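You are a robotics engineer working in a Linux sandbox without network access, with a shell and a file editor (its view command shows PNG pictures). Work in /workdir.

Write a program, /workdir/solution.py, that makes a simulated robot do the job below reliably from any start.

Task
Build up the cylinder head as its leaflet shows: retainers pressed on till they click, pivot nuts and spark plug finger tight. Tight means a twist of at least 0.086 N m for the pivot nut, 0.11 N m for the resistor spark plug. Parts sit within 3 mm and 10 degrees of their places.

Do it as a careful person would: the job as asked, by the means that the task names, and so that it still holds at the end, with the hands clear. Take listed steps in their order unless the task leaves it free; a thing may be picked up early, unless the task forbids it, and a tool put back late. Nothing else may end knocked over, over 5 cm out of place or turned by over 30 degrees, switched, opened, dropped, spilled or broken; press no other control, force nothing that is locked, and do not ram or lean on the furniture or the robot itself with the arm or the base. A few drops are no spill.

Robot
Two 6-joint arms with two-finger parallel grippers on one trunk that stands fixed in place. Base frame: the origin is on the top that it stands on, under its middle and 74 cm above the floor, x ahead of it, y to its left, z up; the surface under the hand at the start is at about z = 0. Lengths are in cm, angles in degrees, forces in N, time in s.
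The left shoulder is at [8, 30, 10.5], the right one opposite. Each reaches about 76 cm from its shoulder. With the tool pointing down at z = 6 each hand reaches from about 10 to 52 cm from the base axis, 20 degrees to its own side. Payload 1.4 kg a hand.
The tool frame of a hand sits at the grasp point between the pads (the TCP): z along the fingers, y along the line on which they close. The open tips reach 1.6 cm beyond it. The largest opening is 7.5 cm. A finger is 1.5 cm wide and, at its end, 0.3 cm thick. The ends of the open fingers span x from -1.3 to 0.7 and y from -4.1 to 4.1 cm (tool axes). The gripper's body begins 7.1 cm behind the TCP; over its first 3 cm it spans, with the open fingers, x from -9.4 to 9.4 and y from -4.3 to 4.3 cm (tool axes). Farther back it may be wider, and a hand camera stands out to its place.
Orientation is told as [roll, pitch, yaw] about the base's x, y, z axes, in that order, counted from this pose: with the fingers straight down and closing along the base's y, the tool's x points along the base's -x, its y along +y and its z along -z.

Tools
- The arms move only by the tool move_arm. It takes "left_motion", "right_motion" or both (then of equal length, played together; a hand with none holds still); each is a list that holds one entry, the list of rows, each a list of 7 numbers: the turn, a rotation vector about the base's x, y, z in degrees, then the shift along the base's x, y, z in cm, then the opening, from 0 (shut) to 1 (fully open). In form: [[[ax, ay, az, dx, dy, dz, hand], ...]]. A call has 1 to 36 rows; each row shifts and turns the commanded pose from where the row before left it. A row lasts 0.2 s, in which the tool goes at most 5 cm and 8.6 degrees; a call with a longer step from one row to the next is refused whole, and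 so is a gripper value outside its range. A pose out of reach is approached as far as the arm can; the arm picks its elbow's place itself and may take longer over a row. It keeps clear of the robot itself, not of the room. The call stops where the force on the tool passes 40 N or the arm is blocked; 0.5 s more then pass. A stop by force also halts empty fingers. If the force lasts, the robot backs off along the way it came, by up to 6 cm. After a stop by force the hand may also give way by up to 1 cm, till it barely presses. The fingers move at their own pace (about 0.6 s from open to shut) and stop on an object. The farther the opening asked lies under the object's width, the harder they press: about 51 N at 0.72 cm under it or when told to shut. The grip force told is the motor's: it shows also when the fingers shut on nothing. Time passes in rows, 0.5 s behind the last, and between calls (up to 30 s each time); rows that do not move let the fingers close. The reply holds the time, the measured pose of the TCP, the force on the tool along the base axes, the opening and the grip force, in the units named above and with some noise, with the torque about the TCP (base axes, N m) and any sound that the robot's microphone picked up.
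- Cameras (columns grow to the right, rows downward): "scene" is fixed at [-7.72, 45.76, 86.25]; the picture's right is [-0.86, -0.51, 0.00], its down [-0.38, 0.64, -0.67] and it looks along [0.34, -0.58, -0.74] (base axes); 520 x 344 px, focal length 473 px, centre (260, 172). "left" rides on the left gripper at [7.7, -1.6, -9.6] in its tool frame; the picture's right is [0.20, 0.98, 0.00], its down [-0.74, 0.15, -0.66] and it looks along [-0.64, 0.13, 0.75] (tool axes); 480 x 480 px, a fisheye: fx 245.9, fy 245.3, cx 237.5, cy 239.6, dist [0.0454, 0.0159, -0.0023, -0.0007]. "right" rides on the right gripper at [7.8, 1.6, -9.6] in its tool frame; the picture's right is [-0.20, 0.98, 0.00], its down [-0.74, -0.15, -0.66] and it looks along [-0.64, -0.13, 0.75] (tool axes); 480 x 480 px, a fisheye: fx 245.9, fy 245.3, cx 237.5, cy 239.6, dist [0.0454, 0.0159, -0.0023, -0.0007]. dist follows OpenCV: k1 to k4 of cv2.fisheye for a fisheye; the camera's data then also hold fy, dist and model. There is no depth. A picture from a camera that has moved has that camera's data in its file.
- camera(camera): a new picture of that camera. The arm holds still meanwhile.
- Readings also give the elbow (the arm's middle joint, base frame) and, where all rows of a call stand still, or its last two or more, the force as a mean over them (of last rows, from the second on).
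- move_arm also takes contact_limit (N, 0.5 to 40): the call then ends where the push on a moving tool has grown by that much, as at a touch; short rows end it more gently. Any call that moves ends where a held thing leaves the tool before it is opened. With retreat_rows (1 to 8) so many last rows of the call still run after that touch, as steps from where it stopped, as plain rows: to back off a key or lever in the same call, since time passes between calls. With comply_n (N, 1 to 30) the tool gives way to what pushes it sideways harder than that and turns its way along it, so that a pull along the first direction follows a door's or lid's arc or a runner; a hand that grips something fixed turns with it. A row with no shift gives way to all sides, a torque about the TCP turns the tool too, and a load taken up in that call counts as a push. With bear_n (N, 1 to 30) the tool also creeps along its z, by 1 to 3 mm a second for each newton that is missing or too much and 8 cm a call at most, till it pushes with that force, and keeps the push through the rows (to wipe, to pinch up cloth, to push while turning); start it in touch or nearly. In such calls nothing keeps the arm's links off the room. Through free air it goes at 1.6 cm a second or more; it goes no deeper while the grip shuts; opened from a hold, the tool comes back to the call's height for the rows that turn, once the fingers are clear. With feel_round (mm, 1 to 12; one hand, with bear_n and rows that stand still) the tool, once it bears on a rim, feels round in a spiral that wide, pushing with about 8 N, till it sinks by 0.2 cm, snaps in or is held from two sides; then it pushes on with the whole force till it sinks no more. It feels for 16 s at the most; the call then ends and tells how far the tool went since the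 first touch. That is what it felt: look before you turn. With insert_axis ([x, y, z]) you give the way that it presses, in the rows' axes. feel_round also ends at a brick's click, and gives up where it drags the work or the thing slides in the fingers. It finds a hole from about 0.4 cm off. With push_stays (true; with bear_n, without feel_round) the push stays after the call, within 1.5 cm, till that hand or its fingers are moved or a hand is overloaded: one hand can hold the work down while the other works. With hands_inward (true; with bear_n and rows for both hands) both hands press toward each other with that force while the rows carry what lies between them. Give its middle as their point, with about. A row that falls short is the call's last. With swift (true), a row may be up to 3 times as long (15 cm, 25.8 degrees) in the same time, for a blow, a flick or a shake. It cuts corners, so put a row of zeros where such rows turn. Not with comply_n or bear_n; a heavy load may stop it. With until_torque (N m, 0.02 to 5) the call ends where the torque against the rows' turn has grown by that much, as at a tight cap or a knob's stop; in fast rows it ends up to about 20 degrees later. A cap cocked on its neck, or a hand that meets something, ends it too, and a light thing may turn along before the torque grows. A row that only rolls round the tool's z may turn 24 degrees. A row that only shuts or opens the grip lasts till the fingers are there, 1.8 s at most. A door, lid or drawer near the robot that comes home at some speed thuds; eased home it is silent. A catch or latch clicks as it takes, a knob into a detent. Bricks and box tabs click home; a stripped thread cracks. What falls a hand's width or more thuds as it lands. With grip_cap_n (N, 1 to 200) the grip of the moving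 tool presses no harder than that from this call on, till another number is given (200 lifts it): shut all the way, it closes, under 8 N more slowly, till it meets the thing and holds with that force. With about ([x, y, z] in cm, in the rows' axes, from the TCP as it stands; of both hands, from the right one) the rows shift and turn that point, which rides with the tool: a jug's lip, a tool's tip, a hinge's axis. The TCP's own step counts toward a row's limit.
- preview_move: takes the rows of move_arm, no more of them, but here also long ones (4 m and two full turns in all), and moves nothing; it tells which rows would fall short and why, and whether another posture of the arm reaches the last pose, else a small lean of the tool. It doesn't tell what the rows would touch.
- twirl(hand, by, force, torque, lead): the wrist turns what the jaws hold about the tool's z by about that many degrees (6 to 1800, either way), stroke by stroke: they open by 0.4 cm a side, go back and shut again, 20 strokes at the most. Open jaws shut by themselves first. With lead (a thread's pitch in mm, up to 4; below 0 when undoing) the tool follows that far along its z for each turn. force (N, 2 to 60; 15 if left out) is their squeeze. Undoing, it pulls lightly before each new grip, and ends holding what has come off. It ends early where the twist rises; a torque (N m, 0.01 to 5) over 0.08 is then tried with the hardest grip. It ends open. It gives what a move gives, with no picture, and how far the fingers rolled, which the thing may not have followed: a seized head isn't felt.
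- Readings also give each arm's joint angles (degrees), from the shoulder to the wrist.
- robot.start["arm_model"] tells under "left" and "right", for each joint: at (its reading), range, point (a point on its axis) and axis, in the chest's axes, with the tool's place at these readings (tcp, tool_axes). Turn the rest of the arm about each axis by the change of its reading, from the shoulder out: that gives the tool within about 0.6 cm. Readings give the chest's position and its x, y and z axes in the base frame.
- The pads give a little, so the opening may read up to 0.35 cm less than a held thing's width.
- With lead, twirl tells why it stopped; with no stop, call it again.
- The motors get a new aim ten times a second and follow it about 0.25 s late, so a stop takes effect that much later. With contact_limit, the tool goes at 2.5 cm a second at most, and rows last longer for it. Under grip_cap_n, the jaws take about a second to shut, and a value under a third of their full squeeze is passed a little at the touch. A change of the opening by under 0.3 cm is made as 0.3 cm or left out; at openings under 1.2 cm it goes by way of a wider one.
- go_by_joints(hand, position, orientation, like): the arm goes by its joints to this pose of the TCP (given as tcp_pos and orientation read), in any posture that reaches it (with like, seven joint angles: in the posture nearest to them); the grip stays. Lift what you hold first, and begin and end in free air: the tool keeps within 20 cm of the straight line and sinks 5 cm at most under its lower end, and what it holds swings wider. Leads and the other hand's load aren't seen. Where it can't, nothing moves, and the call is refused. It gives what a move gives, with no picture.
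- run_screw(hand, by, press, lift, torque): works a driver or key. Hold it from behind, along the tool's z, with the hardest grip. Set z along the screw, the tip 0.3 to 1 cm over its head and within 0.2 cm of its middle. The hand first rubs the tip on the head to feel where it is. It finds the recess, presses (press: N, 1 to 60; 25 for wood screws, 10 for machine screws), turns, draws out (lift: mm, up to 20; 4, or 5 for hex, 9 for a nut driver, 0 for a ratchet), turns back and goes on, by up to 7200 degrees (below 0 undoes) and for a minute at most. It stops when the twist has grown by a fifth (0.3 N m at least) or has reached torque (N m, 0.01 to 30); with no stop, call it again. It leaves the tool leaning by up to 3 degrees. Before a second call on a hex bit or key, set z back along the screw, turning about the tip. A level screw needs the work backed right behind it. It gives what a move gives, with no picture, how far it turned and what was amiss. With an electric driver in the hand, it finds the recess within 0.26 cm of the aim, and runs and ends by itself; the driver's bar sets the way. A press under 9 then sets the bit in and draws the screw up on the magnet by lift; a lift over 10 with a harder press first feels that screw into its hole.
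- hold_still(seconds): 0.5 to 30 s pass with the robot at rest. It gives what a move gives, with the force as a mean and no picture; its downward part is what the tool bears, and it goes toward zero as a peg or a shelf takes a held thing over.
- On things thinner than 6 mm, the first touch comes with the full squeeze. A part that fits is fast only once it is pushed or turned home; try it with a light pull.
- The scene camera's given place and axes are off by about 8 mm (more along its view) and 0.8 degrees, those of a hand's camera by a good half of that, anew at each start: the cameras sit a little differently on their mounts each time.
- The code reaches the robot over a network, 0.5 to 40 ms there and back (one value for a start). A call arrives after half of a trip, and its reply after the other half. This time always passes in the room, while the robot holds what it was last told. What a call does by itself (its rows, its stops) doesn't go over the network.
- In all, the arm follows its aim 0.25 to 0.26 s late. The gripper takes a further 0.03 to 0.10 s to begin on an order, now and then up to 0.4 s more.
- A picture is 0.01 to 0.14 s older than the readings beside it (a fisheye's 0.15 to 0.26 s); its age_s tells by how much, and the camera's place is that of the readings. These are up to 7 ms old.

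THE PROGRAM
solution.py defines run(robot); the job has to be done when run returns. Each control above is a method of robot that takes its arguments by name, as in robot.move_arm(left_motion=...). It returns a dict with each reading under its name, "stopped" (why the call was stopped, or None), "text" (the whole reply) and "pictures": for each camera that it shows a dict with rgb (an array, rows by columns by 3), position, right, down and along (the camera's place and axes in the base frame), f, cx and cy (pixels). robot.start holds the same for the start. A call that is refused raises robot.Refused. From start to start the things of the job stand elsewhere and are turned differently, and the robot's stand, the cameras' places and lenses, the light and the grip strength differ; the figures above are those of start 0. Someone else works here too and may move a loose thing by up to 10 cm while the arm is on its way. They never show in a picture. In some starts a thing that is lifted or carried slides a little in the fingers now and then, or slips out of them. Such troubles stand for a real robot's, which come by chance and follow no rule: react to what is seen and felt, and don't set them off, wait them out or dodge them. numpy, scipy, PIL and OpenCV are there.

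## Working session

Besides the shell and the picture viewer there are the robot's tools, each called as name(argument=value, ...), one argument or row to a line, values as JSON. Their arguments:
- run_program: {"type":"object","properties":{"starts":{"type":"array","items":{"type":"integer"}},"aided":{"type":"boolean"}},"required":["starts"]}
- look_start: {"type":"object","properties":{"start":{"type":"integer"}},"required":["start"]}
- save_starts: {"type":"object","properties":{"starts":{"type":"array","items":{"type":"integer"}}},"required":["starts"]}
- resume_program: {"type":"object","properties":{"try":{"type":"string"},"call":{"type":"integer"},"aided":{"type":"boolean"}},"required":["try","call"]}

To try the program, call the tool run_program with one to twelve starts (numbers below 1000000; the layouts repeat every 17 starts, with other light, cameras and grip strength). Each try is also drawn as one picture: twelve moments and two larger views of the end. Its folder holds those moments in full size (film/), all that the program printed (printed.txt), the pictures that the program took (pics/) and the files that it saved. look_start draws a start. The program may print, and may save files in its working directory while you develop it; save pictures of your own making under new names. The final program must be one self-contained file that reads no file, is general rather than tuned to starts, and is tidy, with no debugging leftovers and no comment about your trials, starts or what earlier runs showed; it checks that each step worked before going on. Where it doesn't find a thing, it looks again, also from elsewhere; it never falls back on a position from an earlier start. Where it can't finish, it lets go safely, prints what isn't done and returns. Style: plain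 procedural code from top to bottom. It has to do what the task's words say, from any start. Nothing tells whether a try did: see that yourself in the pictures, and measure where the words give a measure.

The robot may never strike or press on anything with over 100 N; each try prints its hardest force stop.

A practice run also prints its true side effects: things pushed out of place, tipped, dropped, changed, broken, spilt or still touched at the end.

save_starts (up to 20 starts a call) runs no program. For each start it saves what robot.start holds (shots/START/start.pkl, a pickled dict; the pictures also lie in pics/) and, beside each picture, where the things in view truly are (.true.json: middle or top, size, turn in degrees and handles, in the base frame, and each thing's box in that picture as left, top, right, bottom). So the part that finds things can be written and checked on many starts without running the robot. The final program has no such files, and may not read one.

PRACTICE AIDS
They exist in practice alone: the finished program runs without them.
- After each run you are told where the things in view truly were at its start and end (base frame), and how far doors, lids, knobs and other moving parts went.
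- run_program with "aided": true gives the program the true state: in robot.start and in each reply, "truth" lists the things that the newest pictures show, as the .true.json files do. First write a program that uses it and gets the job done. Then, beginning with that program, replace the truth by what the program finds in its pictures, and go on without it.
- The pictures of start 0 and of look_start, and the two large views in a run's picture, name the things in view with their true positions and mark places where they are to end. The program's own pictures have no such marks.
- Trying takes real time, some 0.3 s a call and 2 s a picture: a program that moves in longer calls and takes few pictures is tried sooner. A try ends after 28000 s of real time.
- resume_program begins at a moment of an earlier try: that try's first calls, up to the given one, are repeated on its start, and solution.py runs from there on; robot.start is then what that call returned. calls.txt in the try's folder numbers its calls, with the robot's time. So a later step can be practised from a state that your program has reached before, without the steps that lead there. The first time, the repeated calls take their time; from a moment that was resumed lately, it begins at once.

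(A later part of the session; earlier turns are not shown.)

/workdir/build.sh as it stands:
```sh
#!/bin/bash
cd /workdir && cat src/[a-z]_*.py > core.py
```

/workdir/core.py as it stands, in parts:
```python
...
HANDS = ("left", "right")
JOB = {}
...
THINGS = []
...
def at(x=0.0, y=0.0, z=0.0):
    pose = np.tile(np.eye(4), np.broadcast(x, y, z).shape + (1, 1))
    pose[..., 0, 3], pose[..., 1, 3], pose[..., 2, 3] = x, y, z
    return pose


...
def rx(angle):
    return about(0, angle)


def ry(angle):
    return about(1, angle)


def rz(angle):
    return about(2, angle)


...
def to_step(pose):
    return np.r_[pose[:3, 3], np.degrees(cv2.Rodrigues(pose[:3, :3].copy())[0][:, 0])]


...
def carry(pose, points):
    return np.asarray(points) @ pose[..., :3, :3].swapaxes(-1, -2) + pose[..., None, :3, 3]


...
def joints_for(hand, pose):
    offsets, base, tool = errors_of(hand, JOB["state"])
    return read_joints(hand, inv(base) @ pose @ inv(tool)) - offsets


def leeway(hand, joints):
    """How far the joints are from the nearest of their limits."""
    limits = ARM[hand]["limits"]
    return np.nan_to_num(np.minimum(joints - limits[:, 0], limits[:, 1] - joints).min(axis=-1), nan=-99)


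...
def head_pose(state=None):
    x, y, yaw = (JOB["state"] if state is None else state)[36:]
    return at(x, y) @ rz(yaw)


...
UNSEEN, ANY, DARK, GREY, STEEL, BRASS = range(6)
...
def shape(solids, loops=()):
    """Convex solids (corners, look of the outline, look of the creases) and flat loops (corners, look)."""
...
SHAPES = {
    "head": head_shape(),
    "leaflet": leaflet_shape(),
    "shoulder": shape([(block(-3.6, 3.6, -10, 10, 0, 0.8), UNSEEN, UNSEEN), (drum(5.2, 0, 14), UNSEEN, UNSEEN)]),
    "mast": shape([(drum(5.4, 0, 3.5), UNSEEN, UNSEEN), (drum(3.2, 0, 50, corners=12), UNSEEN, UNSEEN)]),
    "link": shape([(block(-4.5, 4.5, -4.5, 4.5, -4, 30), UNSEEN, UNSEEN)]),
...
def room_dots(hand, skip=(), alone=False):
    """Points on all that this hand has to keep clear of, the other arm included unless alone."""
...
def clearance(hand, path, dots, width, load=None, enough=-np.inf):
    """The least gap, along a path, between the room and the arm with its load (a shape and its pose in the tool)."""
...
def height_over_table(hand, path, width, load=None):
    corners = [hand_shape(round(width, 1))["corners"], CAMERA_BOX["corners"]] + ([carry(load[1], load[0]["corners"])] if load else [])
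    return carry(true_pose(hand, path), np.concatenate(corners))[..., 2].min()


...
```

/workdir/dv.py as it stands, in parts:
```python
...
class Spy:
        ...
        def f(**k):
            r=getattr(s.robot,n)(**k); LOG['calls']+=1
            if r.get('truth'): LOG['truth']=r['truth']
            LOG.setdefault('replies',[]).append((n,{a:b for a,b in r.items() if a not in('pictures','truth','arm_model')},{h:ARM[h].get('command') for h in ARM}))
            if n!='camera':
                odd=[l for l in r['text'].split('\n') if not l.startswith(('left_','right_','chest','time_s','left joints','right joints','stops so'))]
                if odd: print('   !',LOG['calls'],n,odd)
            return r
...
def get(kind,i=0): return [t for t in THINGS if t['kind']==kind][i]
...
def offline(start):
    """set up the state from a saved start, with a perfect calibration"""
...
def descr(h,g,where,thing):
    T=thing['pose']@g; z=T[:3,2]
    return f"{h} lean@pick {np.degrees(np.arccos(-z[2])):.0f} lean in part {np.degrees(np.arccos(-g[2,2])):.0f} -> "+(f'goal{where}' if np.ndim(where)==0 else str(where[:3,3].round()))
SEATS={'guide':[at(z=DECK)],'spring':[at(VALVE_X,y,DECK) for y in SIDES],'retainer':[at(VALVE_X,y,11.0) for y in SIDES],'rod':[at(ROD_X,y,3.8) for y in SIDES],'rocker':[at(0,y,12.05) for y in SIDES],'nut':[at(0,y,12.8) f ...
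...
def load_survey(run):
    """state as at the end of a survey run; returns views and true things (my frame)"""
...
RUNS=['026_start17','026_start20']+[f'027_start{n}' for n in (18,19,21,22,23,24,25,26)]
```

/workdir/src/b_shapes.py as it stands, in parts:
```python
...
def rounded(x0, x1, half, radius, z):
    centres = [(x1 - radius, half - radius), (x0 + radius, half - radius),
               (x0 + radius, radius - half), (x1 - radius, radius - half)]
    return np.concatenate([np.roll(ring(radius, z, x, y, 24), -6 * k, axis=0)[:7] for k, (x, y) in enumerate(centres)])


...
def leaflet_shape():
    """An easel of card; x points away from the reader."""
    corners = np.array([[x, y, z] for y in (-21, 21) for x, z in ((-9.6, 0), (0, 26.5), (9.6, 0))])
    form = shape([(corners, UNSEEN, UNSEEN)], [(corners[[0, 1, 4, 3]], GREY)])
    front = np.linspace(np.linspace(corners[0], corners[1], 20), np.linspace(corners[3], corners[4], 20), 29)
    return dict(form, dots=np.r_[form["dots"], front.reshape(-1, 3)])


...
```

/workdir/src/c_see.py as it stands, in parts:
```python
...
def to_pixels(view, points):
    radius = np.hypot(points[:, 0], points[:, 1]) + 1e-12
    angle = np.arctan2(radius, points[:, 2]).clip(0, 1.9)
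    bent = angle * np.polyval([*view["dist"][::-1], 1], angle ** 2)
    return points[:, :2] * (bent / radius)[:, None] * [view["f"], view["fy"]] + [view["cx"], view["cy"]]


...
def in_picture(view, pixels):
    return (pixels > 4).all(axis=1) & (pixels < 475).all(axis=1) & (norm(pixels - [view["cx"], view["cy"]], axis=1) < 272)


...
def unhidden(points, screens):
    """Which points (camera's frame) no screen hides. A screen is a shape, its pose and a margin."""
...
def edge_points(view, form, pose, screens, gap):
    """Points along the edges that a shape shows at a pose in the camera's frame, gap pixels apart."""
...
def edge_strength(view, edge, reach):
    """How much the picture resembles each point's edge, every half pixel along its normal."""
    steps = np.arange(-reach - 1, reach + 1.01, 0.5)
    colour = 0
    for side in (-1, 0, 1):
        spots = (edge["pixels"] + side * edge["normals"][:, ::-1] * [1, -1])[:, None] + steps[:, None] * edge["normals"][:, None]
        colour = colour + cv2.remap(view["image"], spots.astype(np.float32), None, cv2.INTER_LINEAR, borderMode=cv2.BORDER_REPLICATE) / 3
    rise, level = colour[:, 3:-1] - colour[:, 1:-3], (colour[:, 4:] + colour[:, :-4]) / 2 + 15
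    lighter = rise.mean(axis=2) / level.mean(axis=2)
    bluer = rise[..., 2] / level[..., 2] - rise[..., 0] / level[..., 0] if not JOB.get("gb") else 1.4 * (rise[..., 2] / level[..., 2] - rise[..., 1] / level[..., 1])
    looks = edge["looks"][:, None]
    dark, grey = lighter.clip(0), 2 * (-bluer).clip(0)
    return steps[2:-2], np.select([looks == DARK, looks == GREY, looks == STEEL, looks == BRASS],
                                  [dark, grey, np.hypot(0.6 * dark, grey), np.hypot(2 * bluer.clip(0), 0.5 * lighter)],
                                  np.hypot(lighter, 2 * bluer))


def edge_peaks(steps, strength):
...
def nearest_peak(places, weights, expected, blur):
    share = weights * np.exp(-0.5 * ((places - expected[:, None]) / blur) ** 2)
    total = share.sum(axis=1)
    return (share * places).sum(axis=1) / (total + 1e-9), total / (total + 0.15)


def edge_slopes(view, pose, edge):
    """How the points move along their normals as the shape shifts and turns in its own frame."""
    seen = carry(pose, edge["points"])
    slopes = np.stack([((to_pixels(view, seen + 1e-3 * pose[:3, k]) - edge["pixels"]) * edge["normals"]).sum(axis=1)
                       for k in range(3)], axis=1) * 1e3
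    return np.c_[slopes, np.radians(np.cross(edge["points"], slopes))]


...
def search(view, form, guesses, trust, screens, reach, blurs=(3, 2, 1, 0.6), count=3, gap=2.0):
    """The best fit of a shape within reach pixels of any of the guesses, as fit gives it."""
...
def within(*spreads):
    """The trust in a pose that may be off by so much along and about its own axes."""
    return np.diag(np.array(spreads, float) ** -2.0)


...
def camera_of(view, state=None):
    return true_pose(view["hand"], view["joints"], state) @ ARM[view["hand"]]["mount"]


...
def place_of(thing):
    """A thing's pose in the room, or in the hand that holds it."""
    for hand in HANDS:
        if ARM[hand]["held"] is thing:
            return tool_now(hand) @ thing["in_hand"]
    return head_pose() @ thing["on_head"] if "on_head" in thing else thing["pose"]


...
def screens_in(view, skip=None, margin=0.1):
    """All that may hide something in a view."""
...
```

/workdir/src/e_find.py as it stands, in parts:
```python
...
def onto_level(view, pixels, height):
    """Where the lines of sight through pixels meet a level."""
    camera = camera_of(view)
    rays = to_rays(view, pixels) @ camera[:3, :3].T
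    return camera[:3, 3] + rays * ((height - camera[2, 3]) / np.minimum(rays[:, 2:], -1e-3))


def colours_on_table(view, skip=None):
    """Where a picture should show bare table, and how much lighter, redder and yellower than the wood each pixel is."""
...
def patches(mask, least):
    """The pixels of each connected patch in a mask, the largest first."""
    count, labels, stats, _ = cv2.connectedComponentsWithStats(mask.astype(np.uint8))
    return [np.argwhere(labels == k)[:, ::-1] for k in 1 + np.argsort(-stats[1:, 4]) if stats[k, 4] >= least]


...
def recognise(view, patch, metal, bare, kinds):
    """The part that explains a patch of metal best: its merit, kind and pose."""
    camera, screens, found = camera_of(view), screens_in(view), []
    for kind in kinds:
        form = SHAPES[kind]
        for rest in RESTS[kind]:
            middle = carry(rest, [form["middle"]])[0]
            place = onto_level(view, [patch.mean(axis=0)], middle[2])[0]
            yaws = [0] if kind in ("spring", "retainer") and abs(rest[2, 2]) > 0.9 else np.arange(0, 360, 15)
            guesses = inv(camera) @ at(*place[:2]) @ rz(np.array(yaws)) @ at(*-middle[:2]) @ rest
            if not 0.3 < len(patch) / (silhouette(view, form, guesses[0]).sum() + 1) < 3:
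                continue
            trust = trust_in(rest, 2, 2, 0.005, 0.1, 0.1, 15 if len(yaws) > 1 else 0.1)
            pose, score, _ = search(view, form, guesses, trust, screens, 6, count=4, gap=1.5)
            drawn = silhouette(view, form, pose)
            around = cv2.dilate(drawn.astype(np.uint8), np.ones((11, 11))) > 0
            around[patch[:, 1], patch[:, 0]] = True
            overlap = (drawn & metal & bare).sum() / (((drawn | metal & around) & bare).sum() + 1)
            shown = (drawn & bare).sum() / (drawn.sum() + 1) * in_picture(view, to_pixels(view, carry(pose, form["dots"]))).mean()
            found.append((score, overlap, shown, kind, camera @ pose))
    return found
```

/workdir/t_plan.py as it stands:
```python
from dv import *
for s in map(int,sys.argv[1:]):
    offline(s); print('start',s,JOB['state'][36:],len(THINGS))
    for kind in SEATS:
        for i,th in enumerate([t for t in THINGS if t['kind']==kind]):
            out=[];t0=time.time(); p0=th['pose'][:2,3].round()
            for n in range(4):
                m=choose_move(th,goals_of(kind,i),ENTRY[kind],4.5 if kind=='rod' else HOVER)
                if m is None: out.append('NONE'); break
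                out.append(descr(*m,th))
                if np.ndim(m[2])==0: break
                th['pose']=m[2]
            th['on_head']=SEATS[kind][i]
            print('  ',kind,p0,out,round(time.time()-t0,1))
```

```bash
cd /workdir && python3 - <<'EOF'
def sub(f,a,b,n=1):
    s=open(f).read(); assert a in s,(f,a); open(f,'w').write(s.replace(a,b,n))
sub('src/c_see.py',''' if not JOB.get("gb") else 1.4 * (rise[..., 2] / level[..., 2] - rise[..., 1] / level[..., 1])''','')
open('src/e_find.py','a').write('''

def spot_large(view, kind, mask, height, yaws):
    """The score and pose of a large thing, sought round the largest patches of its colour."""
    camera, form, guesses = camera_of(view), SHAPES[kind], []
    for patch in patches(mask, 150)[:3]:
        place = onto_level(view, [patch.mean(axis=0)], height)[0]
        if norm(place) < 110:
            guesses += list(inv(camera) @ at(*place[:2]) @ rz(yaws) @ at(*-form["middle"][:2]))
    if not guesses:
        return 0.0, None
    pose, score, _ = search(view, form, guesses, within(6, 6, 2, 3, 3, 10), screens_in(view), 45, (8, 5, 3, 2, 1, 0.6), 6, 3)
    return score, camera @ pose


def spot_head(view):
    red, _, blue = cv2.split(cv2.GaussianBlur(view["image"], (0, 0), 1) + 10)
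    return spot_large(view, "head", blue > 1.25 * red, 1, np.arange(0, 360, 15))


def spot_leaflet(view):
    red, _, blue = cv2.split(cv2.GaussianBlur(view["image"], (0, 0), 1) + 10)
    white = (blue > 0.75 * red) & (red > np.median(red) * 0.8)
    return spot_large(view, "leaflet", cv2.morphologyEx(white.astype(np.uint8), cv2.MORPH_OPEN, np.ones((5, 5))), 12, np.arange(-45, 46, 15))


def spot_stand(view, bare, colours):
    """The score and pose of the stand for the rods, sought round each dark patch that may be its spare hole."""
    camera, form, guesses = camera_of(view), SHAPES["stand"], []
    for patch in patches(bare & (colours[..., 0] < -0.45) & (colours[..., 2] > -0.1), 25)[:8]:
        place = onto_level(view, [patch.mean(axis=0)], 2.6)[0]
        if 0.6 < len(patch) * (norm(place - camera[:3, 3]) / view["f"]) ** 2 < 2.5:
            guesses += list(inv(camera) @ at(*place[:2]) @ rz(np.arange(0, 360, 6)) @ at(0, 6.6))
    if not guesses:
        return 0.0, None
    pose, score, _ = search(view, form, guesses, within(1, 1, 0.1, 0.3, 0.3, 5), screens_in(view), 1.5)
    return score * in_picture(view, to_pixels(view, carry(pose, form["dots"]))).mean(), camera @ pose
''')
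EOF
./build.sh
cat > t14.py <<'EOF'
from dv import *
for run in RUNS[int(sys.argv[1])::2]:
    V,true=load_survey(run); H=head_pose(); L=get('leaflet')['pose']; st=JOB['state'].copy(); keep=list(THINGS); out=[]
    THINGS[:]=keep[:3]
    for v in V[2:6]:
        JOB['reply']=v['reply']; JOB['state']=st*0; t0=time.time()
        s,P=spot_head(v); fix=camera_of(v,st)@inv(camera_of(v))
        out.append(f"H {s:.2f} "+('' if P is None else f"{norm(to_step(inv(H)@fix@P)[:3]):.1f}/{norm(to_step(inv(H)@fix@P)[3:]):.0f}"))
        JOB['state']=st; s,P=spot_leaflet(v)
        out.append(f"L {s:.2f} "+('' if P is None else f"{to_step(inv(L)@P).round(1)} {time.time()-t0:.0f}s\n"))
    THINGS[:]=keep; S=true[0]['pose']; so=[]
    for v in V[6:]:
        JOB['reply']=v['reply']; s,P=spot_stand(v,*colours_on_table(v))
        if P is not None: e=to_step(inv(S)@P); so.append(f"{s:.2f}"+('' if norm(e[:3])<1 and norm(e[3:])<5 else 'x'))
    print(run,'\n',' '.join(out),' stand',' '.join(sorted(so)[::-1]))
EOF
export OMP_NUM_THREADS=1; (python3 t14.py 0 > v/o0 & python3 t14.py 1 > v/o1; wait); cat v/o0 v/o1 | sed -E 's/ +/ /g'
```

```text
026_start17 
 H 0.34 5.9/9 L 0.78 [-0.4 0.5 0.5 0.8 -2. -0.3] 1s
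 H 0.00 L 0.70 [-0.6 0.3 0.5 0.6 -0.2 -0.4] 0s
 H 0.77 0.3/0 L 0.83 [-0.3 -0.4 0.6 -0.7 -2.7 -0.5] 1s
 H 0.00 L 0.72 [-1.2 -0.2 0.4 -0.5 4. -0.3] 0s
 stand 0.78 0.73 0.71 0.65x 0.56x 0.51x 0.50x 0.47x 0.42x 0.42x 0.42x 0.42x 0.42x 0.41x 0.40x 0.37x 0.37x 0.32x 0.24x 0.12x 0.11x
027_start18 
 H 0.64 0.1/0 L 0.65 [-1.7 -0.3 -1. -4.5 11.5 -7.4] 1s
 H 0.00 L 0.55 [-0.2 -0.2 0.4 -0.1 -3.2 -0.4] 0s
 H 0.72 0.7/0 L 0.79 [-2.6 -2.6 -0.1 -2.7 10.6 -2.9] 1s
 H 0.71 0.8/2 L 0.69 [-2.4 -2.3 0.3 -1.2 8.8 -3.4] 1s
 stand 0.78 0.78 0.73 0.65 0.61 0.60 0.57 0.55x 0.46x 0.37x 0.35x 0.33x 0.32x 0.31x 0.30x 0.22x 0.20x 0.19x 0.18x 0.18x 0.17x 0.11x 0.11x
027_start21 
 H 0.38 4.0/179 L 0.81 [-0.5 0.1 0.3 0.8 -1.9 -0.2] 1s
 H 0.00 L 0.69 [-0.8 0.3 0.2 1.2 1.4 0.8] 0s
 H 0.74 0.2/0 L 0.79 [-0.4 -0.2 0.5 -0.2 -1.9 -0. ] 1s
 H 0.39 3.6/176 L 0.67 [-0.5 -0.5 0.4 -0.4 0.6 -0.4] 1s
 stand 0.79 0.78 0.77 0.72 0.72 0.55x 0.50x 0.50x 0.43x 0.42x 0.42x 0.41x 0.41x 0.40x 0.38x 0.36x 0.34 0.32x 0.29x 0.28x 0.19x 0.15x 0.14x 0.13x
027_start23 
 H 0.77 0.3/0 L 0.80 [-0.7 0.1 0.4 0.4 0.1 -0.6] 1s
 H 0.00 L 0.73 [ 0.1 0.2 0.5 0.1 -2.2 -0.5] 0s
 H 0.78 0.5/0 L 0.85 [-0.2 -0.1 0.5 -0.4 -1.8 -0.2] 1s
 H 0.40 2.2/48 L 0.72 [-0.2 -0.5 0.3 -0.7 1.1 -0.9] 1s
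 stand 0.81 0.79 0.78 0.73 0.71 0.69 0.50x 0.48x 0.46x 0.37x 0.37x 0.35x 0.35x 0.33x 0.31x 0.30x 0.27x 0.24x 0.18x 0.18x 0.16x 0.15x 0.14x
027_start25 
 H 0.65 0.5/1 L 0.71 [-1. 1.4 0.1 0.8 1.6 0.5] 1s
 H 0.00 L 0.66 [-2.3 2. 0. 2.3 10.3 3. ] 0s
 H 0.36 2.4/81 L 0.77 [-2.3 0.7 0.6 -0.4 7.4 0.4] 1s
 H 0.42 0.7/34 L 0.68 [-2.2 0.7 0.6 -0.2 8. 0.6] 1s
 stand 0.81 0.73 0.58x 0.55x 0.53x 0.53x 0.37x 0.34x 0.34x 0.32x 0.30x 0.27x 0.25x 0.24x 0.23x 0.23x 0.21x 0.18x 0.15x 0.14x 0.12x 0.10x
026_start20 
 H 0.42 6.9/88 L 0.60 [-2.3 4. 1. -0.6 9.5 -1.4] 1s
 H 0.36 74.7/115 L 0.68 [-1.7 1.4 0.5 2.4 10.1 3. ] 1s
 H 0.28 1.1/180 L 0.69 [-1.7 0.4 0.8 -0.6 8. -0.2] 1s
 H 0.00 L 0.63 [-1.6 0.7 0.8 -0. 7.4 0.7] 0s
 stand 0.73 0.71 0.65x 0.52 0.48x 0.47x 0.46x 0.45x 0.43x 0.42x 0.38x 0.37x 0.33x 0.32x 0.30x 0.30x 0.28x 0.25x 0.25x 0.24x 0.20x 0.19x 0.18x 0.09x
027_start19 
 H 0.36 3.5/90 L 0.72 [-0.7 0.2 -0.9 1. 9. -0. ] 1s
 H 0.00 L 0.70 [-2. -0.2 0.6 0.6 7.6 -0.3] 0s
 H 0.75 0.5/1 L 0.75 [-1. -0.7 0.1 -0.6 1.3 -0.4] 1s
 H 0.47 9.4/13 L 0.71 [-2.3 -1.7 0. -2.5 10.1 -3.9] 1s
 stand 0.80 0.75 0.73 0.72 0.71 0.66 0.52x 0.52x 0.50x 0.46 0.44x 0.38x 0.35x 0.31x 0.31x 0.29x 0.26x 0.23x 0.22x 0.21x 0.21x 0.17x 0.17x 0.14x
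027_start22 
 H 0.29 4.0/12 L 0.58 [-2.1 3.3 0.2 0.4 8.1 -0. ] 1s
 H 0.00 L 0.67 [-1.5 1.7 0.2 0.9 8.4 3.4] 0s
 H 0.37 0.4/179 L 0.73 [-2.5 0.8 0.7 -0.6 8.8 -0.1] 1s
 H 0.00 L 0.57 [-0.6 -0.2 0. -2.7 5. -3. ] 0s
 stand 0.71 0.67 0.67 0.66 0.62 0.49x 0.47x 0.43x 0.43x 0.37x 0.37x 0.35x 0.30x 0.30x 0.27x 0.26x 0.25x 0.25x 0.23x 0.16x 0.14x 0.13x 0.13x 0.10x
027_start24 
 H 0.74 0.1/0 L 0.67 [-0.8 -0.3 -0.8 -4.1 7. -5.8] 1s
 H 0.00 L 0.63 [-1.4 -0.1 -1. -4.3 10.2 -7.2] 0s
 H 0.71 0.9/1 L 0.70 [-1.5 -2.5 0.4 -1.3 6.2 -1.3] 1s
 H 0.44 10.6/5 L 0.69 [-2.3 -2.9 0.4 -2.5 10.6 -2.9] 1s
 stand 0.81 0.80 0.73 0.54x 0.51x 0.45x 0.44x 0.42x 0.36x 0.35x 0.34x 0.32x 0.29x 0.26x 0.26x 0.25x 0.23x 0.23x 0.22x 0.20x 0.19x 0.12x 0.11x
027_start26 
 H 0.34 5.2/94 L 0.77 [-0.9 0.7 0.3 0.5 0. 0.2] 1s
 H 0.36 4.2/121 L 0.70 [-2.4 1.5 0. 2.5 10.2 3.5] 1s
 H 0.36 4.4/1 L 0.81 [-1.5 0.3 0.3 -0.5 3.7 0.3] 1s
 H 0.38 2.9/119 L 0.72 [-1.5 0.2 0.2 -0.4 5.7 0.3] 1s
 stand 0.80 0.78 0.75 0.55x 0.45x 0.43x 0.43x 0.41x 0.40x 0.37x 0.35x 0.34x 0.32x 0.30x 0.27x 0.26x 0.24x 0.19x 0.18x 0.17x 0.14x
```

```bash
cd /workdir && cat > t15.py <<'EOF'
from dv import *
out=[]
for run,i in (('026_start20',2),('026_start20',4),('027_start22',2),('027_start22',4),('027_start26',4),('027_start25',4),('027_start18',4),('026_start17',5)):
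    V,true=load_survey(run); v=V[i]; JOB['reply']=v['reply']; im=v['rgb'][:,:,::-1].copy(); cam=camera_of(v)
    for k in ('head','leaflet'):
        for u in edge_points(v,SHAPES[k],inv(cam)@place_of(get(k)),[],4)['pixels']: cv2.circle(im,(int(u[0]*16),int(u[1]*16)),10,(0,255,0),-1,16,4)
    red, _, blue = cv2.split(cv2.GaussianBlur(v["image"], (0, 0), 1) + 10); im[blue>1.25*red]=(255,0,255)
    out.append(im[:360])
cv2.imwrite('v/a.png',np.vstack([np.hstack(out[:4]),np.hstack(out[4:])]))
EOF
rm -f v/a.png; python3 t15.py
```

```text
(no output)
```

View /workdir/v/a.png

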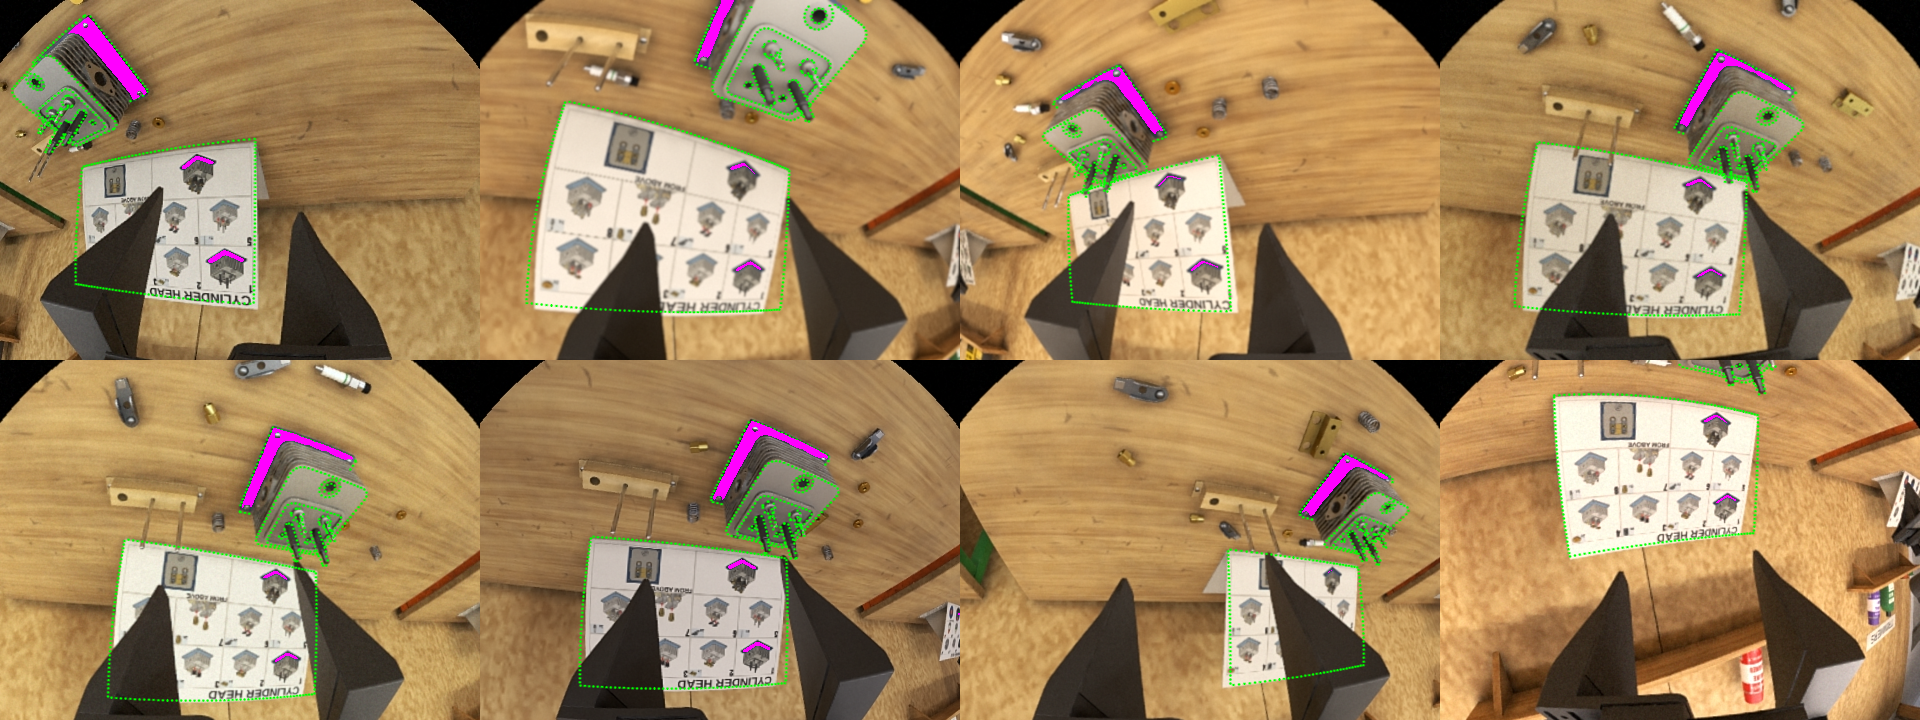

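```bash
cd /workdir && cat > t16.py <<'EOF'
from dv import *
from scipy.optimize import least_squares
def form(p):
    c=np.array([[x,y,z] for y in(-p[0],p[0]) for x,z in((p[1],p[2]),(p[3],p[4]),(9.6,0))]); return shape([(c,0,0)],[(c[[0,1,4,3]],GREY)])
p=np.array([21,-9.6,0,0,27.]); D=[]
for run in RUNS:
    V,true=load_survey(run)
    for v in V[2:]:
        JOB['reply']=v['reply']; D.append((v,inv(camera_of(v))@get('leaflet')['pose'],screens_in(v,get('leaflet'),.5)))
for blur in(5,3,2,2):
    A=[];B=[];f=form(p); c=f['corners']
    for v,P,S in D:
        e=edge_points(v,f,P,S,6)
        if len(e['pixels'])<8: continue
        pl,w=nearest_peak(*edge_peaks(*edge_strength(v,e,3*blur+1)),np.zeros(len(e['pixels'])),blur); sl=edge_slopes(v,P,e)[:,:3]; t=(e['points'][:,2]-p[2])/(p[4]-p[2])
        A.append(np.c_[sl[:,1]*e['points'][:,1]/p[0],sl[:,0]*(1-t),sl[:,2]*(1-t),sl[:,0]*t,sl[:,2]*t]*w[:,None]); B.append(pl*w)
    p=p+np.linalg.lstsq(np.concatenate(A),np.concatenate(B),rcond=None)[0]; print(p)
EOF
python3 t16.py
```

```text
[21.11 -9.41 -0.13  1.2  26.64]
[21.13 -9.44 -0.09  2.3  26.51]
[21.14 -9.5  -0.03  3.27 26.46]
[21.15 -9.55  0.03  4.21 26.44]
```

```bash
cd /workdir && sed -i 's/p=np.array(\[21,-9.6,0,0,27.\])/p=np.array([21,-9.6,0,4.5,26.5])/; s/for blur in(5,3,2,2)/for blur in(5,3,2,2,2,2,1.5,1.5,1.5)/' t16.py; python3 t16.py | tail -3
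```

```text
[21.15 -9.62  0.08  5.21 26.45]
[21.15 -9.62  0.08  5.21 26.45]
[21.15 -9.62  0.08  5.22 26.45]
```

```bash
cd /workdir && python3 - <<'EOF'
def sub(f,a,b,n=1):
    s=open(f).read(); assert a in s,(f,a); open(f,'w').write(s.replace(a,b,n))
sub('src/b_shapes.py','for y in (-21, 21) for x, z in ((-9.6, 0), (0, 26.5), (9.6, 0))','for y in (-21.15, 21.15) for x, z in ((-9.62, 0.08), (5.2, 26.45), (9.6, 0))')
s=open('src/e_find.py').read(); s=s[:s.index('def spot_large')]+'''def shown_share(view, form, pose, screens):
    """How much of a shape is in the picture and unhidden."""
    points = carry(pose, form["dots"])
    return (in_picture(view, to_pixels(view, points)) & unhidden(points, screens)).mean()


def spot_head(view):
    """The score and pose of the head, sought by the rim of its blue plate."""
    red, _, blue = cv2.split(cv2.GaussianBlur(view["image"], (0, 0), 1) + 10)
    camera, form, found = camera_of(view), SHAPES["head"], patches(blue > 1.25 * red, 150)
    rim = rounded(-8.9, 4.8, 6.1, 0.3, 0.8)[[3, 10, 17, 24]]
    rim = np.linspace(rim, np.roll(rim, 1, axis=0), 12).reshape(-1, 3)
    blueness, guesses = cv2.GaussianBlur((blue > 1.25 * red).astype(np.float32), (0, 0), 2), []
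    shifts = at(*np.mgrid[-11:11:0.7, -11:11:0.7].reshape(2, -1))
    for patch in found[:2]:
        place = onto_level(view, [patch.mean(axis=0)], 0.8)[0]
        for yaw in range(0, 360, 10):
            poses = inv(camera) @ at(*place[:2]) @ shifts @ rz(yaw) @ at(2)
            near = rim[unhidden(carry(poses[len(poses) // 2], rim + [0, 0, 0.3]), [(form, poses[len(poses) // 2], -0.2)])]
            pixels = to_pixels(view, carry(poses, near).reshape(-1, 3)).reshape(len(poses), -1, 2)
            scores = cv2.remap(blueness, pixels.astype(np.float32), None, cv2.INTER_LINEAR).sum(axis=1)
            guesses.append((scores.max(), poses[scores.argmax()]))
    guesses = [guess for _, guess in sorted(guesses, key=lambda guess: -guess[0])[:20]]
    if not guesses:
        return 0.0, None
    pose, score, _ = search(view, form, guesses, within(3, 3, 2, 3, 3, 10), screens_in(view), 12, (5, 3, 2, 1, 0.6), 12, 3)
    return score * (shown_share(view, form, pose, screens_in(view)) > 0.7), camera @ pose


def spot_leaflet(view):
    """The score and pose of the leaflet, sought round the largest white patches."""
    red, _, blue = cv2.split(cv2.GaussianBlur(view["image"], (0, 0), 1) + 10)
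    white = cv2.morphologyEx(((blue > 0.75 * red) & (red > 0.8 * np.median(red))).astype(np.uint8), cv2.MORPH_OPEN, np.ones((5, 5)))
    camera, form = camera_of(view), SHAPES["leaflet"]
    guesses = [inv(camera) @ at(*onto_level(view, [patch.mean(axis=0)], 12)[0, :2]) @ rz(yaw) @ at(x)
               for patch in patches(white, 2000)[:2] for yaw in range(-40, 41, 10) for x in (-3, 2, 7)]
    if not guesses:
        return 0.0, None
    pose, score, _ = search(view, form, guesses, within(9, 9, 0.5, 0.7, 0.7, 10), screens_in(view), 30, (8, 5, 3, 2, 1, 0.6), 6, 4)
    return score * (shown_share(view, form, pose, screens_in(view)) > 0.6), camera @ pose


def spot_stand(view, bare, colours):
    """The score and pose of the stand for the rods, sought round each dark patch that may be its spare hole."""
    camera, form, guesses = camera_of(view), SHAPES["stand"], []
    for patch in patches(bare & (colours[..., 0] < -0.45) & (colours[..., 2] > -0.1), 25)[:8]:
        place = onto_level(view, [patch.mean(axis=0)], 2.6)[0]
        if 0.6 < len(patch) * (norm(place - camera[:3, 3]) / view["f"]) ** 2 < 2.5:
            guesses += list(inv(camera) @ at(*place[:2]) @ rz(np.arange(0, 360, 6)) @ at(0, 6.6))
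    screens = screens_in(view)
    guesses = [guess for guess in guesses if shown_share(view, form, guess, screens) > 0.8]
    if not guesses:
        return 0.0, None
    pose, score, _ = search(view, form, guesses, within(1, 1, 0.1, 0.3, 0.3, 5), screens, 1.5)
    return score, camera @ pose
'''
s=s.replace('''            shown = (drawn & bare).sum() / (drawn.sum() + 1) * in_picture(view, to_pixels(view, carry(pose, form["dots"]))).mean()
''','''            shown = shown_share(view, form, pose, screens)
''')
open('src/e_find.py','w').write(s)
EOF
./build.sh; sed -i 's/to_step(inv(L)@P).round(1)}/to_step(inv(L)@P).round(1)[[0,1,5]]}/; s/{time.time()-t0:.0f}s\\n/|/' t14.py
export OMP_NUM_THREADS=1; time (python3 t14.py 0 > v/o0 & python3 t14.py 1 > v/o1; wait); cat v/o0 v/o1 | sed -E 's/ +/ /g' | cut -c1-260
```

```text
026_start17 
 H 0.68 0.3/0 L 0.84 [-0.2 0.2 -0.7] | H 0.00 L 0.82 [-0.2 -0.1 -0.8] | H 0.77 0.3/0 L 0.85 [-0.2 -0.3 -0.5] | H 0.00 L 0.85 [-0. -0.1 -0.4] | stand 0.78 0.73 0.71 0.52x 0.51x 0.47x 0.44x 0.43x 0.42x 0.41x 0.39x 0.38x 0.37x 0.36x 0.36x 0.33x 0.33x 0.32x 0.30x 
027_start18 
 H 0.64 0.1/0 L 0.84 [-0.5 -0.2 -0.4] | H 0.00 L 0.85 [-0.4 -0.1 -0.4] | H 0.72 0.7/0 L 0.00 [-0.2 -0.3 -0.1] | H 0.72 0.9/2 L 0.83 [-0.5 -0.1 0.1] | stand 0.80 0.77 0.76 0.73 0.72 0.67 0.46x 0.43x 0.41x 0.38x 0.35x 0.35x 0.32x 0.32x 0.26x 0.22x 0.19x 0.17x 0.
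027_start21 
 H 0.76 0.5/0 L 0.85 [-0.4 -0. -0.6] | H 0.00 L 0.85 [-0.2 0.1 -0.1] | H 0.74 0.3/0 L 0.81 [-0.3 0. -0. ] | H 0.40 9.2/53 L 0.83 [-0.2 0. -0.3] | stand 0.79 0.78 0.77 0.77 0.72 0.53x 0.42x 0.42x 0.41x 0.41x 0.40x 0.39x 0.39x 0.38x 0.38x 0.36x 0.36x 0.34x 0.33x
027_start23 
 H 0.78 0.3/0 L 0.85 [-0.2 -0. -0.4] | H 0.00 L 0.85 [ 0.1 0. -0.4] | H 0.78 0.5/0 L 0.85 [-0. 0.1 0.1] | H 0.79 0.3/1 L 0.85 [ 0.3 -0.1 -0. ] | stand 0.81 0.81 0.81 0.79 0.79 0.73 0.46x 0.38x 0.37x 0.36x 0.35x 0.35x 0.35x 0.35x 0.33x 0.31x 0.31x 0.30x 0.27x 0
027_start25 
 H 0.66 0.5/1 L 0.80 [-0.3 0.3 0.1] | H 0.00 L 0.81 [-0.2 0.2 0.3] | H 0.78 0.2/0 L 0.85 [-0. 0.1 0.6] | H 0.37 9.5/55 L 0.84 [0.2 0.1 0.4] | stand 0.81 0.80 0.55x 0.34x 0.34x 0.34x 0.33x 0.32x 0.30x 0.29x 0.29x 0.28x 0.28x 0.27x 0.24x 0.24x 0.23x 0.17x 0.15x 
026_start20 
 H 0.81 0.4/0 L 0.84 [ 0.2 0. -0.1] | H 0.35 73.0/119 L 0.84 [ 0.3 -0.1 -0. ] | H 0.00 12.6/4 L 0.84 [-0.2 0. -0.1] | H 0.00 L 0.85 [-0.2 0.4 0.1] | stand 0.73 0.71 0.54x 0.48x 0.46x 0.45x 0.44x 0.44x 0.40x 0.39x 0.37x 0.36x 0.35x 0.30x 0.28x 0.27x 0.26x 0.24x
027_start19 
 H 0.71 0.2/1 L 0.85 [-0.3 0.1 -0.4] | H 0.00 L 0.85 [-0.1 -0. -0.4] | H 0.76 0.5/1 L 0.78 [-0.3 0.1 0.1] | H 0.76 0.3/0 L 0.80 [ 0.1 -0.1 -0.4] | stand 0.80 0.77 0.75 0.73 0.71 0.66 0.61x 0.56x 0.54x 0.50x 0.43x 0.32x 0.32x 0.31x 0.30x 0.29x 0.29x 0.26x 0.26x
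027_start22 
 H 0.67 0.5/0 L 0.78 [-0.2 0.2 -0.1] | H 0.00 L 0.80 [0. 0.1 0. ] | H 0.70 0.3/0 L 0.83 [-0.2 0.1 0.3] | H 0.00 L 0.82 [ 0.1 -0.1 -0.1] | stand 0.77 0.73 0.71 0.68 0.66 0.52x 0.47x 0.42x 0.40x 0.39x 0.37x 0.37x 0.36x 0.30x 0.30x 0.29x 0.28x 0.27x 0.26x 0.26x 0
027_start24 
 H 0.75 0.1/0 L 0.85 [-0.3 -0.2 -0.5] | H 0.00 L 0.84 [-0.2 0.1 -0.2] | H 0.72 1.0/2 L 0.81 [-0.1 -0.5 -0.4] | H 0.00 0.8/2 L 0.83 [-0. -0.4 -0.5] | stand 0.81 0.80 0.73 0.56x 0.49x 0.45x 0.43x 0.41x 0.39x 0.35x 0.35x 0.34x 0.33x 0.32x 0.29x 0.26x 0.26x 0.26x 
027_start26 
 H 0.71 0.5/0 L 0.82 [-0.4 -0. -0.3] | H 0.39 8.5/64 L 0.82 [-0.2 0. 0. ] | H 0.75 0.3/0 L 0.85 [-0.4 0.1 0.3] | H 0.40 2.4/10 L 0.85 [-0.1 0. 0.2] | stand 0.80 0.51x 0.47x 0.45x 0.38x 0.36x 0.36x 0.36x 0.35x 0.34x 0.34x 0.32x 0.32x 0.30x 0.29x 0.28x 0.27x 0.2
real	1m11.062s
user	2m12.346s
sys	0m0.564s
```

```bash
cd /workdir
export OMP_NUM_THREADS=1; time (python3 t_plan.py 0 1 2 3 4 5 6 7 8 > v/o0 & python3 t_plan.py 9 10 11 12 13 14 15 16 > v/o1; wait); cat v/o0 v/o1 > v/plan.txt; grep -E "^start|NONE|', '" v/plan.txt | sed -E 's/lean@pick /p/g; s/ lean in part / q/g; s/ +/ /g' | cut -c1-170
```

```text
start 0 [32. -4. 0.] 18
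 guide [ 19. -20.] ['right p10 q10 -> [ 22. -43. 0.]', 'right p15 q15 -> goal0'] 0.2
 rocker [35. 7.] ['left p0 q0 -> [20. 14. 0.]', 'right p15 q15 -> goal0'] 0.1
start 1 [37. 16. 0.] 18
 guide [27. 2.] ['left p0 q0 -> [26. 39. 0.]', 'left p15 q15 -> goal0'] 0.2
 rocker [ 27. -21.] ['right p0 q0 -> [24. -2. 0.]', 'left p15 q15 -> goal0'] 0.1
 rocker [49. -2.] ['right p15 q15 -> [16. 4. 0.]', 'left p15 q15 -> goal0'] 0.1
 nut [ 37. -21.] ['right p5 q85 -> [25. -2. 1.]', 'left p35 q55 -> goal0'] 0.3
start 2 [37. 6. 0.] 18
 nut [49. -5.] ['right p15 q105 -> [15. 9. 1.]', 'left p35 q55 -> goal0'] 0.2
start 3 [27. -9. 0.] 18
 guide [ 5. -12.] ['NONE'] 0.2
 rocker [ 12. -18.] ['NONE'] 0.2
 nut [ 15. -28.] ['NONE'] 0.2
start 4 [37. -4. 0.] 18
 guide [49. 3.] ['NONE'] 0.1
 rocker [46. -9.] ['right p5 q5 -> [ 28. -22. 0.]', 'right p20 q20 -> goal0'] 0.1
start 5 [37. -4. 0.] 18
 guide [26. 14.] ['left p0 q0 -> [16. 5. 0.]', 'right p20 q20 -> goal0'] 0.1
 rocker [ 32. -32.] ['right p0 q0 -> [ 26. -44. 0.]', 'right p20 q20 -> goal0'] 0.1
 nut [ 21. -15.] ['right p5 q85 -> [ 27. -43. 1.]', 'right p35 q55 -> goal0'] 0.3
start 6 [37. 6. 0.] 18
 rocker [ 27. -25.] ['right p0 q0 -> [ 20. -10. 0.]', 'left p20 q20 -> goal0'] 0.1
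start 7 [37. 16. 0.] 18
 guide [47. 14.] ['NONE'] 0.1
 rocker [16. 3.] ['left p0 q0 -> [26. 44. 0.]', 'left p15 q15 -> goal0'] 0.1
 nut [25. 0.] ['right p5 q95 -> [15. -5. 1.]', 'left p35 q55 -> goal0'] 0.3
start 8 [37. -4. 0.] 18
 guide [41. 10.] ['left p10 q10 -> [15. -4. 0.]', 'right p20 q20 -> goal0'] 0.2
 rocker [47. -4.] ['NONE'] 0.1
start 9 [37. -4. 0.] 18
 guide [10. -3.] ['left p5 q5 -> [21. 12. 0.]', 'right p20 q20 -> goal0'] 0.2
start 10 [37. 6. 0.] 18
 plug [28. -4.] ['NONE'] 0.2
start 11 [32. 1. 0.] 18
 guide [18. -4.] ['left p0 q0 -> [33. 30. 0.]', 'left p20 q20 -> goal0'] 0.2
 plug [38. 11.] ['left p15 q105 -> [28. 41. 1.]', 'left p35 q55 -> goal23'] 0.4
start 12 [ 37. -14.05 0. ] 18
 guide [19. 3.] ['left p0 q0 -> [21. 8. 0.]', 'right p15 q15 -> goal0'] 0.2
start 13 [27. 6. 0.] 18
 rocker [ 15. -20.] ['NONE'] 0.2
start 14 [37. -4. 0.] 17
 guide [47. 21.] ['left p5 q5 -> [16. 3. 0.]', 'right p20 q20 -> goal0'] 0.1
start 15 [37. 16. 0.] 18
 guide [46. 3.] ['NONE'] 0.1
 rocker [ 38. -20.] ['right p5 q5 -> [ 28. -12. 0.]', 'left p15 q15 -> goal0'] 0.1
 rocker [35. 1.] ['right p0 q0 -> [26. -4. 0.]', 'left p15 q15 -> goal0'] 0.1
 plug [26. 7.] ['left p25 q115 -> [24. 47. 1.]', 'left p35 q55 -> goal23'] 0.4
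start 16 [37. 1. 0.] 18
 nut [46. -8.] ['right p15 q105 -> [15. 3. 1.]', 'left p35 q55 -> goal0'] 0.3
real	0m33.978s
user	1m3.066s
sys	0m1.718s
```

```bash
cd /workdir && cat > t17.py <<'EOF'
from dv import *
CASES=[(3,'guide',0),(3,'rocker',0),(3,'nut',0),(4,'guide',0),(7,'guide',0),(8,'rocker',1),(10,'plug',0),(13,'rocker',None),(15,'guide',0)]
FAM={'guide':[('len',(1.9,0,1),90*0,6.62),('chan',(2,0,1.1),90,2.1),('chan+',(2,2.2,1.1),90,2.1),('chan-',(2,-2.2,1.1),90,2.1)],
'rocker':[('mid',(.2,0,1.1),0,1.94),('dome',(1.8,0,.8),0,1.8),('pad',(-1.5,0,.7),0,1.8),('ends',(-.1,0,.7),90,6.0)],
'nut':[('hex',(0,0,1.75),0,1.73),('ends',(0,0,1.18),90,2.4)],'plug':[('hex',(0,0,2.5),0,2.17),('ins',(0,0,4.5),0,1.3)]}
for s,k,i in CASES:
    offline(s); T=[t for t in THINGS if t['kind']==k]; th=T[i] if i is not None else min(T,key=lambda t:t['pose'][0,3])
    print(s,k,carry(th['pose'],[th['shape']['middle']])[0],'head',JOB['state'][36:38])
    for name,p,yaw,w in FAM[k]:
        c=carry(th['pose'],[p])[0]; ay=th['pose'][:3,1]; y0=np.degrees(np.arctan2(ay[1],ay[0]))-90+yaw; op=min(7.5,w+1.2); res=[]
        for h in HANDS:
            dots=room_dots(h,[th],True)
            for fl in(0,180):
                for lean in range(-50,61,5):
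                    for side in(0,-10,10,-20,20):
                        T0=at(*c)@rz(y0+fl)@rx(side)@ry(180-lean)@at(z=-1.0); q=joints_for(h,at(z=np.array([0,1.5,3.]))@T0); lw=leeway(h,q).min()
                        if lw>2.5: res.append((clearance(h,q,dots,op),height_over_table(h,q,op),h[0],fl,lean,side,lw))
        out=[]
        for sd in(0,10,20):
            r=[x for x in res if abs(x[5])==sd and x[1]>-.15]; r.sort(key=lambda x:-min(x[0],.6)+abs(x[4])*.001)
            out.append(f"side{sd}: n{len(r)} "+(f"gap {r[0][0]:.1f} {r[0][2]} lean {r[0][4]}" if r else ''))
        print('    ',name,' | '.join(out))
EOF
python3 t17.py
```

```text
3 guide [  4.9  -10.76   0.81] head [27. -9.]
     len side0: n30 gap -0.2 r lean 15 | side10: n4 gap -0.2 r lean 0 | side20: n0 
     chan side0: n70 gap 1.0 l lean 0 | side10: n123 gap 2.3 r lean 0 | side20: n48 gap 2.6 r lean 0
     chan+ side0: n70 gap 1.4 r lean 0 | side10: n123 gap 2.0 r lean 0 | side20: n48 gap 2.1 r lean 0
     chan- side0: n69 gap 1.1 l lean 0 | side10: n121 gap 1.2 l lean 0 | side20: n48 gap 2.8 r lean 0
3 rocker [ 12.44 -17.6    0.84] head [27. -9.]
     mid side0: n28 gap 0.2 l lean 10 | side10: n54 gap 0.3 l lean 10 | side20: n27 gap 0.1 r lean -10
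     dome side0: n27 gap 0.6 l lean 5 | side10: n26 gap 0.4 l lean 5 | side20: n0 
     pad side0: n25 gap -0.7 l lean 10 | side10: n7 gap -1.0 r lean 0 | side20: n0 
     ends side0: n49 gap 0.6 r lean 15 | side10: n0  | side20: n0 
3 nut [ 16.02 -27.18   0.75] head [27. -9.]
     hex side0: n29 gap -0.4 r lean -25 | side10: n20 gap 0.1 r lean -15 | side20: n0 
     ends side0: n30 gap 0.4 r lean -30 | side10: n11 gap 1.1 r lean 0 | side20: n0 
4 guide [47.96  3.    0.81] head [37. -4.]
     len side0: n16 gap 0.1 l lean 10 | side10: n0  | side20: n0 
     chan side0: n25 gap 1.5 l lean 0 | side10: n41 gap 1.0 l lean -5 | side20: n16 gap 0.8 l lean -10
     chan+ side0: n24 gap 0.9 l lean -5 | side10: n40 gap 0.9 l lean -15 | side20: n15 gap 0.8 l lean -20
     chan- side0: n26 gap 1.6 l lean 0 | side10: n42 gap 0.9 l lean 0 | side20: n16 gap 0.8 l lean -10
7 guide [47.74 14.29  0.81] head [37. 16.]
     len side0: n10 gap -1.0 l lean 5 | side10: n1 gap 0.2 l lean 0 | side20: n0 
     chan side0: n28 gap 2.2 l lean 0 | side10: n39 gap 1.2 l lean 0 | side20: n16 gap 0.3 l lean -20
     chan+ side0: n31 gap 2.5 l lean 0 | side10: n36 gap 1.5 l lean 0 | side20: n16 gap 0.5 l lean -20
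     chan- side0: n27 gap 1.7 l lean 0 | side10: n41 gap 0.9 l lean 0 | side20: n16 gap -0.0 l lean -20
8 rocker [47.39 -3.93  0.84] head [37. -4.]
     mid side0: n9 gap -0.1 r lean 10 | side10: n36 gap 0.3 r lean 10 | side20: n24 gap 0.1 r lean 15
     dome side0: n8 gap -1.0 r lean 15 | side10: n14 gap -0.2 l lean 10 | side20: n0 
     pad side0: n9 gap 0.2 r lean 5 | side10: n6 gap -1.0 l lean 5 | side20: n0 
     ends side0: n21 gap -0.1 r lean 10 | side10: n0  | side20: n0 
10 plug [26.   -0.9   0.97] head [37.  6.]
     hex side0: n47 gap -0.1 r lean -15 | side10: n84 gap -0.0 r lean 0 | side20: n4 gap 0.2 l lean 0
     ins side0: n46 gap 0.6 l lean 50 | side10: n83 gap 0.6 r lean -10 | side20: n31 gap 0.7 l lean 0
13 rocker [ 14.55 -19.7    0.84] head [27.  6.]
     mid side0: n37 gap -0.1 r lean 10 | side10: n72 gap -0.1 r lean 0 | side20: n40 gap -0.0 r lean 15
     dome side0: n36 gap 0.2 r lean 0 | side10: n37 gap 0.2 r lean -5 | side20: n0 
     pad side0: n36 gap 0.5 r lean -40 | side10: n12 gap 0.3 r lean 0 | side20: n0 
     ends side0: n37 gap 0.6 l lean 20 | side10: n0  | side20: n0 
15 guide [47.43  2.78  0.81] head [37. 16.]
     len side0: n20 gap -0.1 l lean 15 | side10: n1 gap -1.6 r lean 0 | side20: n0 
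     chan side0: n13 gap 1.5 l lean -15 | side10: n41 gap 0.7 l lean -25 | side20: n18 gap -0.1 l lean -15
     chan+ side0: n6 gap 0.5 r lean 35 | side10: n41 gap 0.7 l lean -20 | side20: n17 gap 1.1 l lean -20
     chan- side0: n18 gap 0.9 r lean 15 | side10: n41 gap 1.1 l lean -20 | side20: n19 gap 0.1 l lean -20
```

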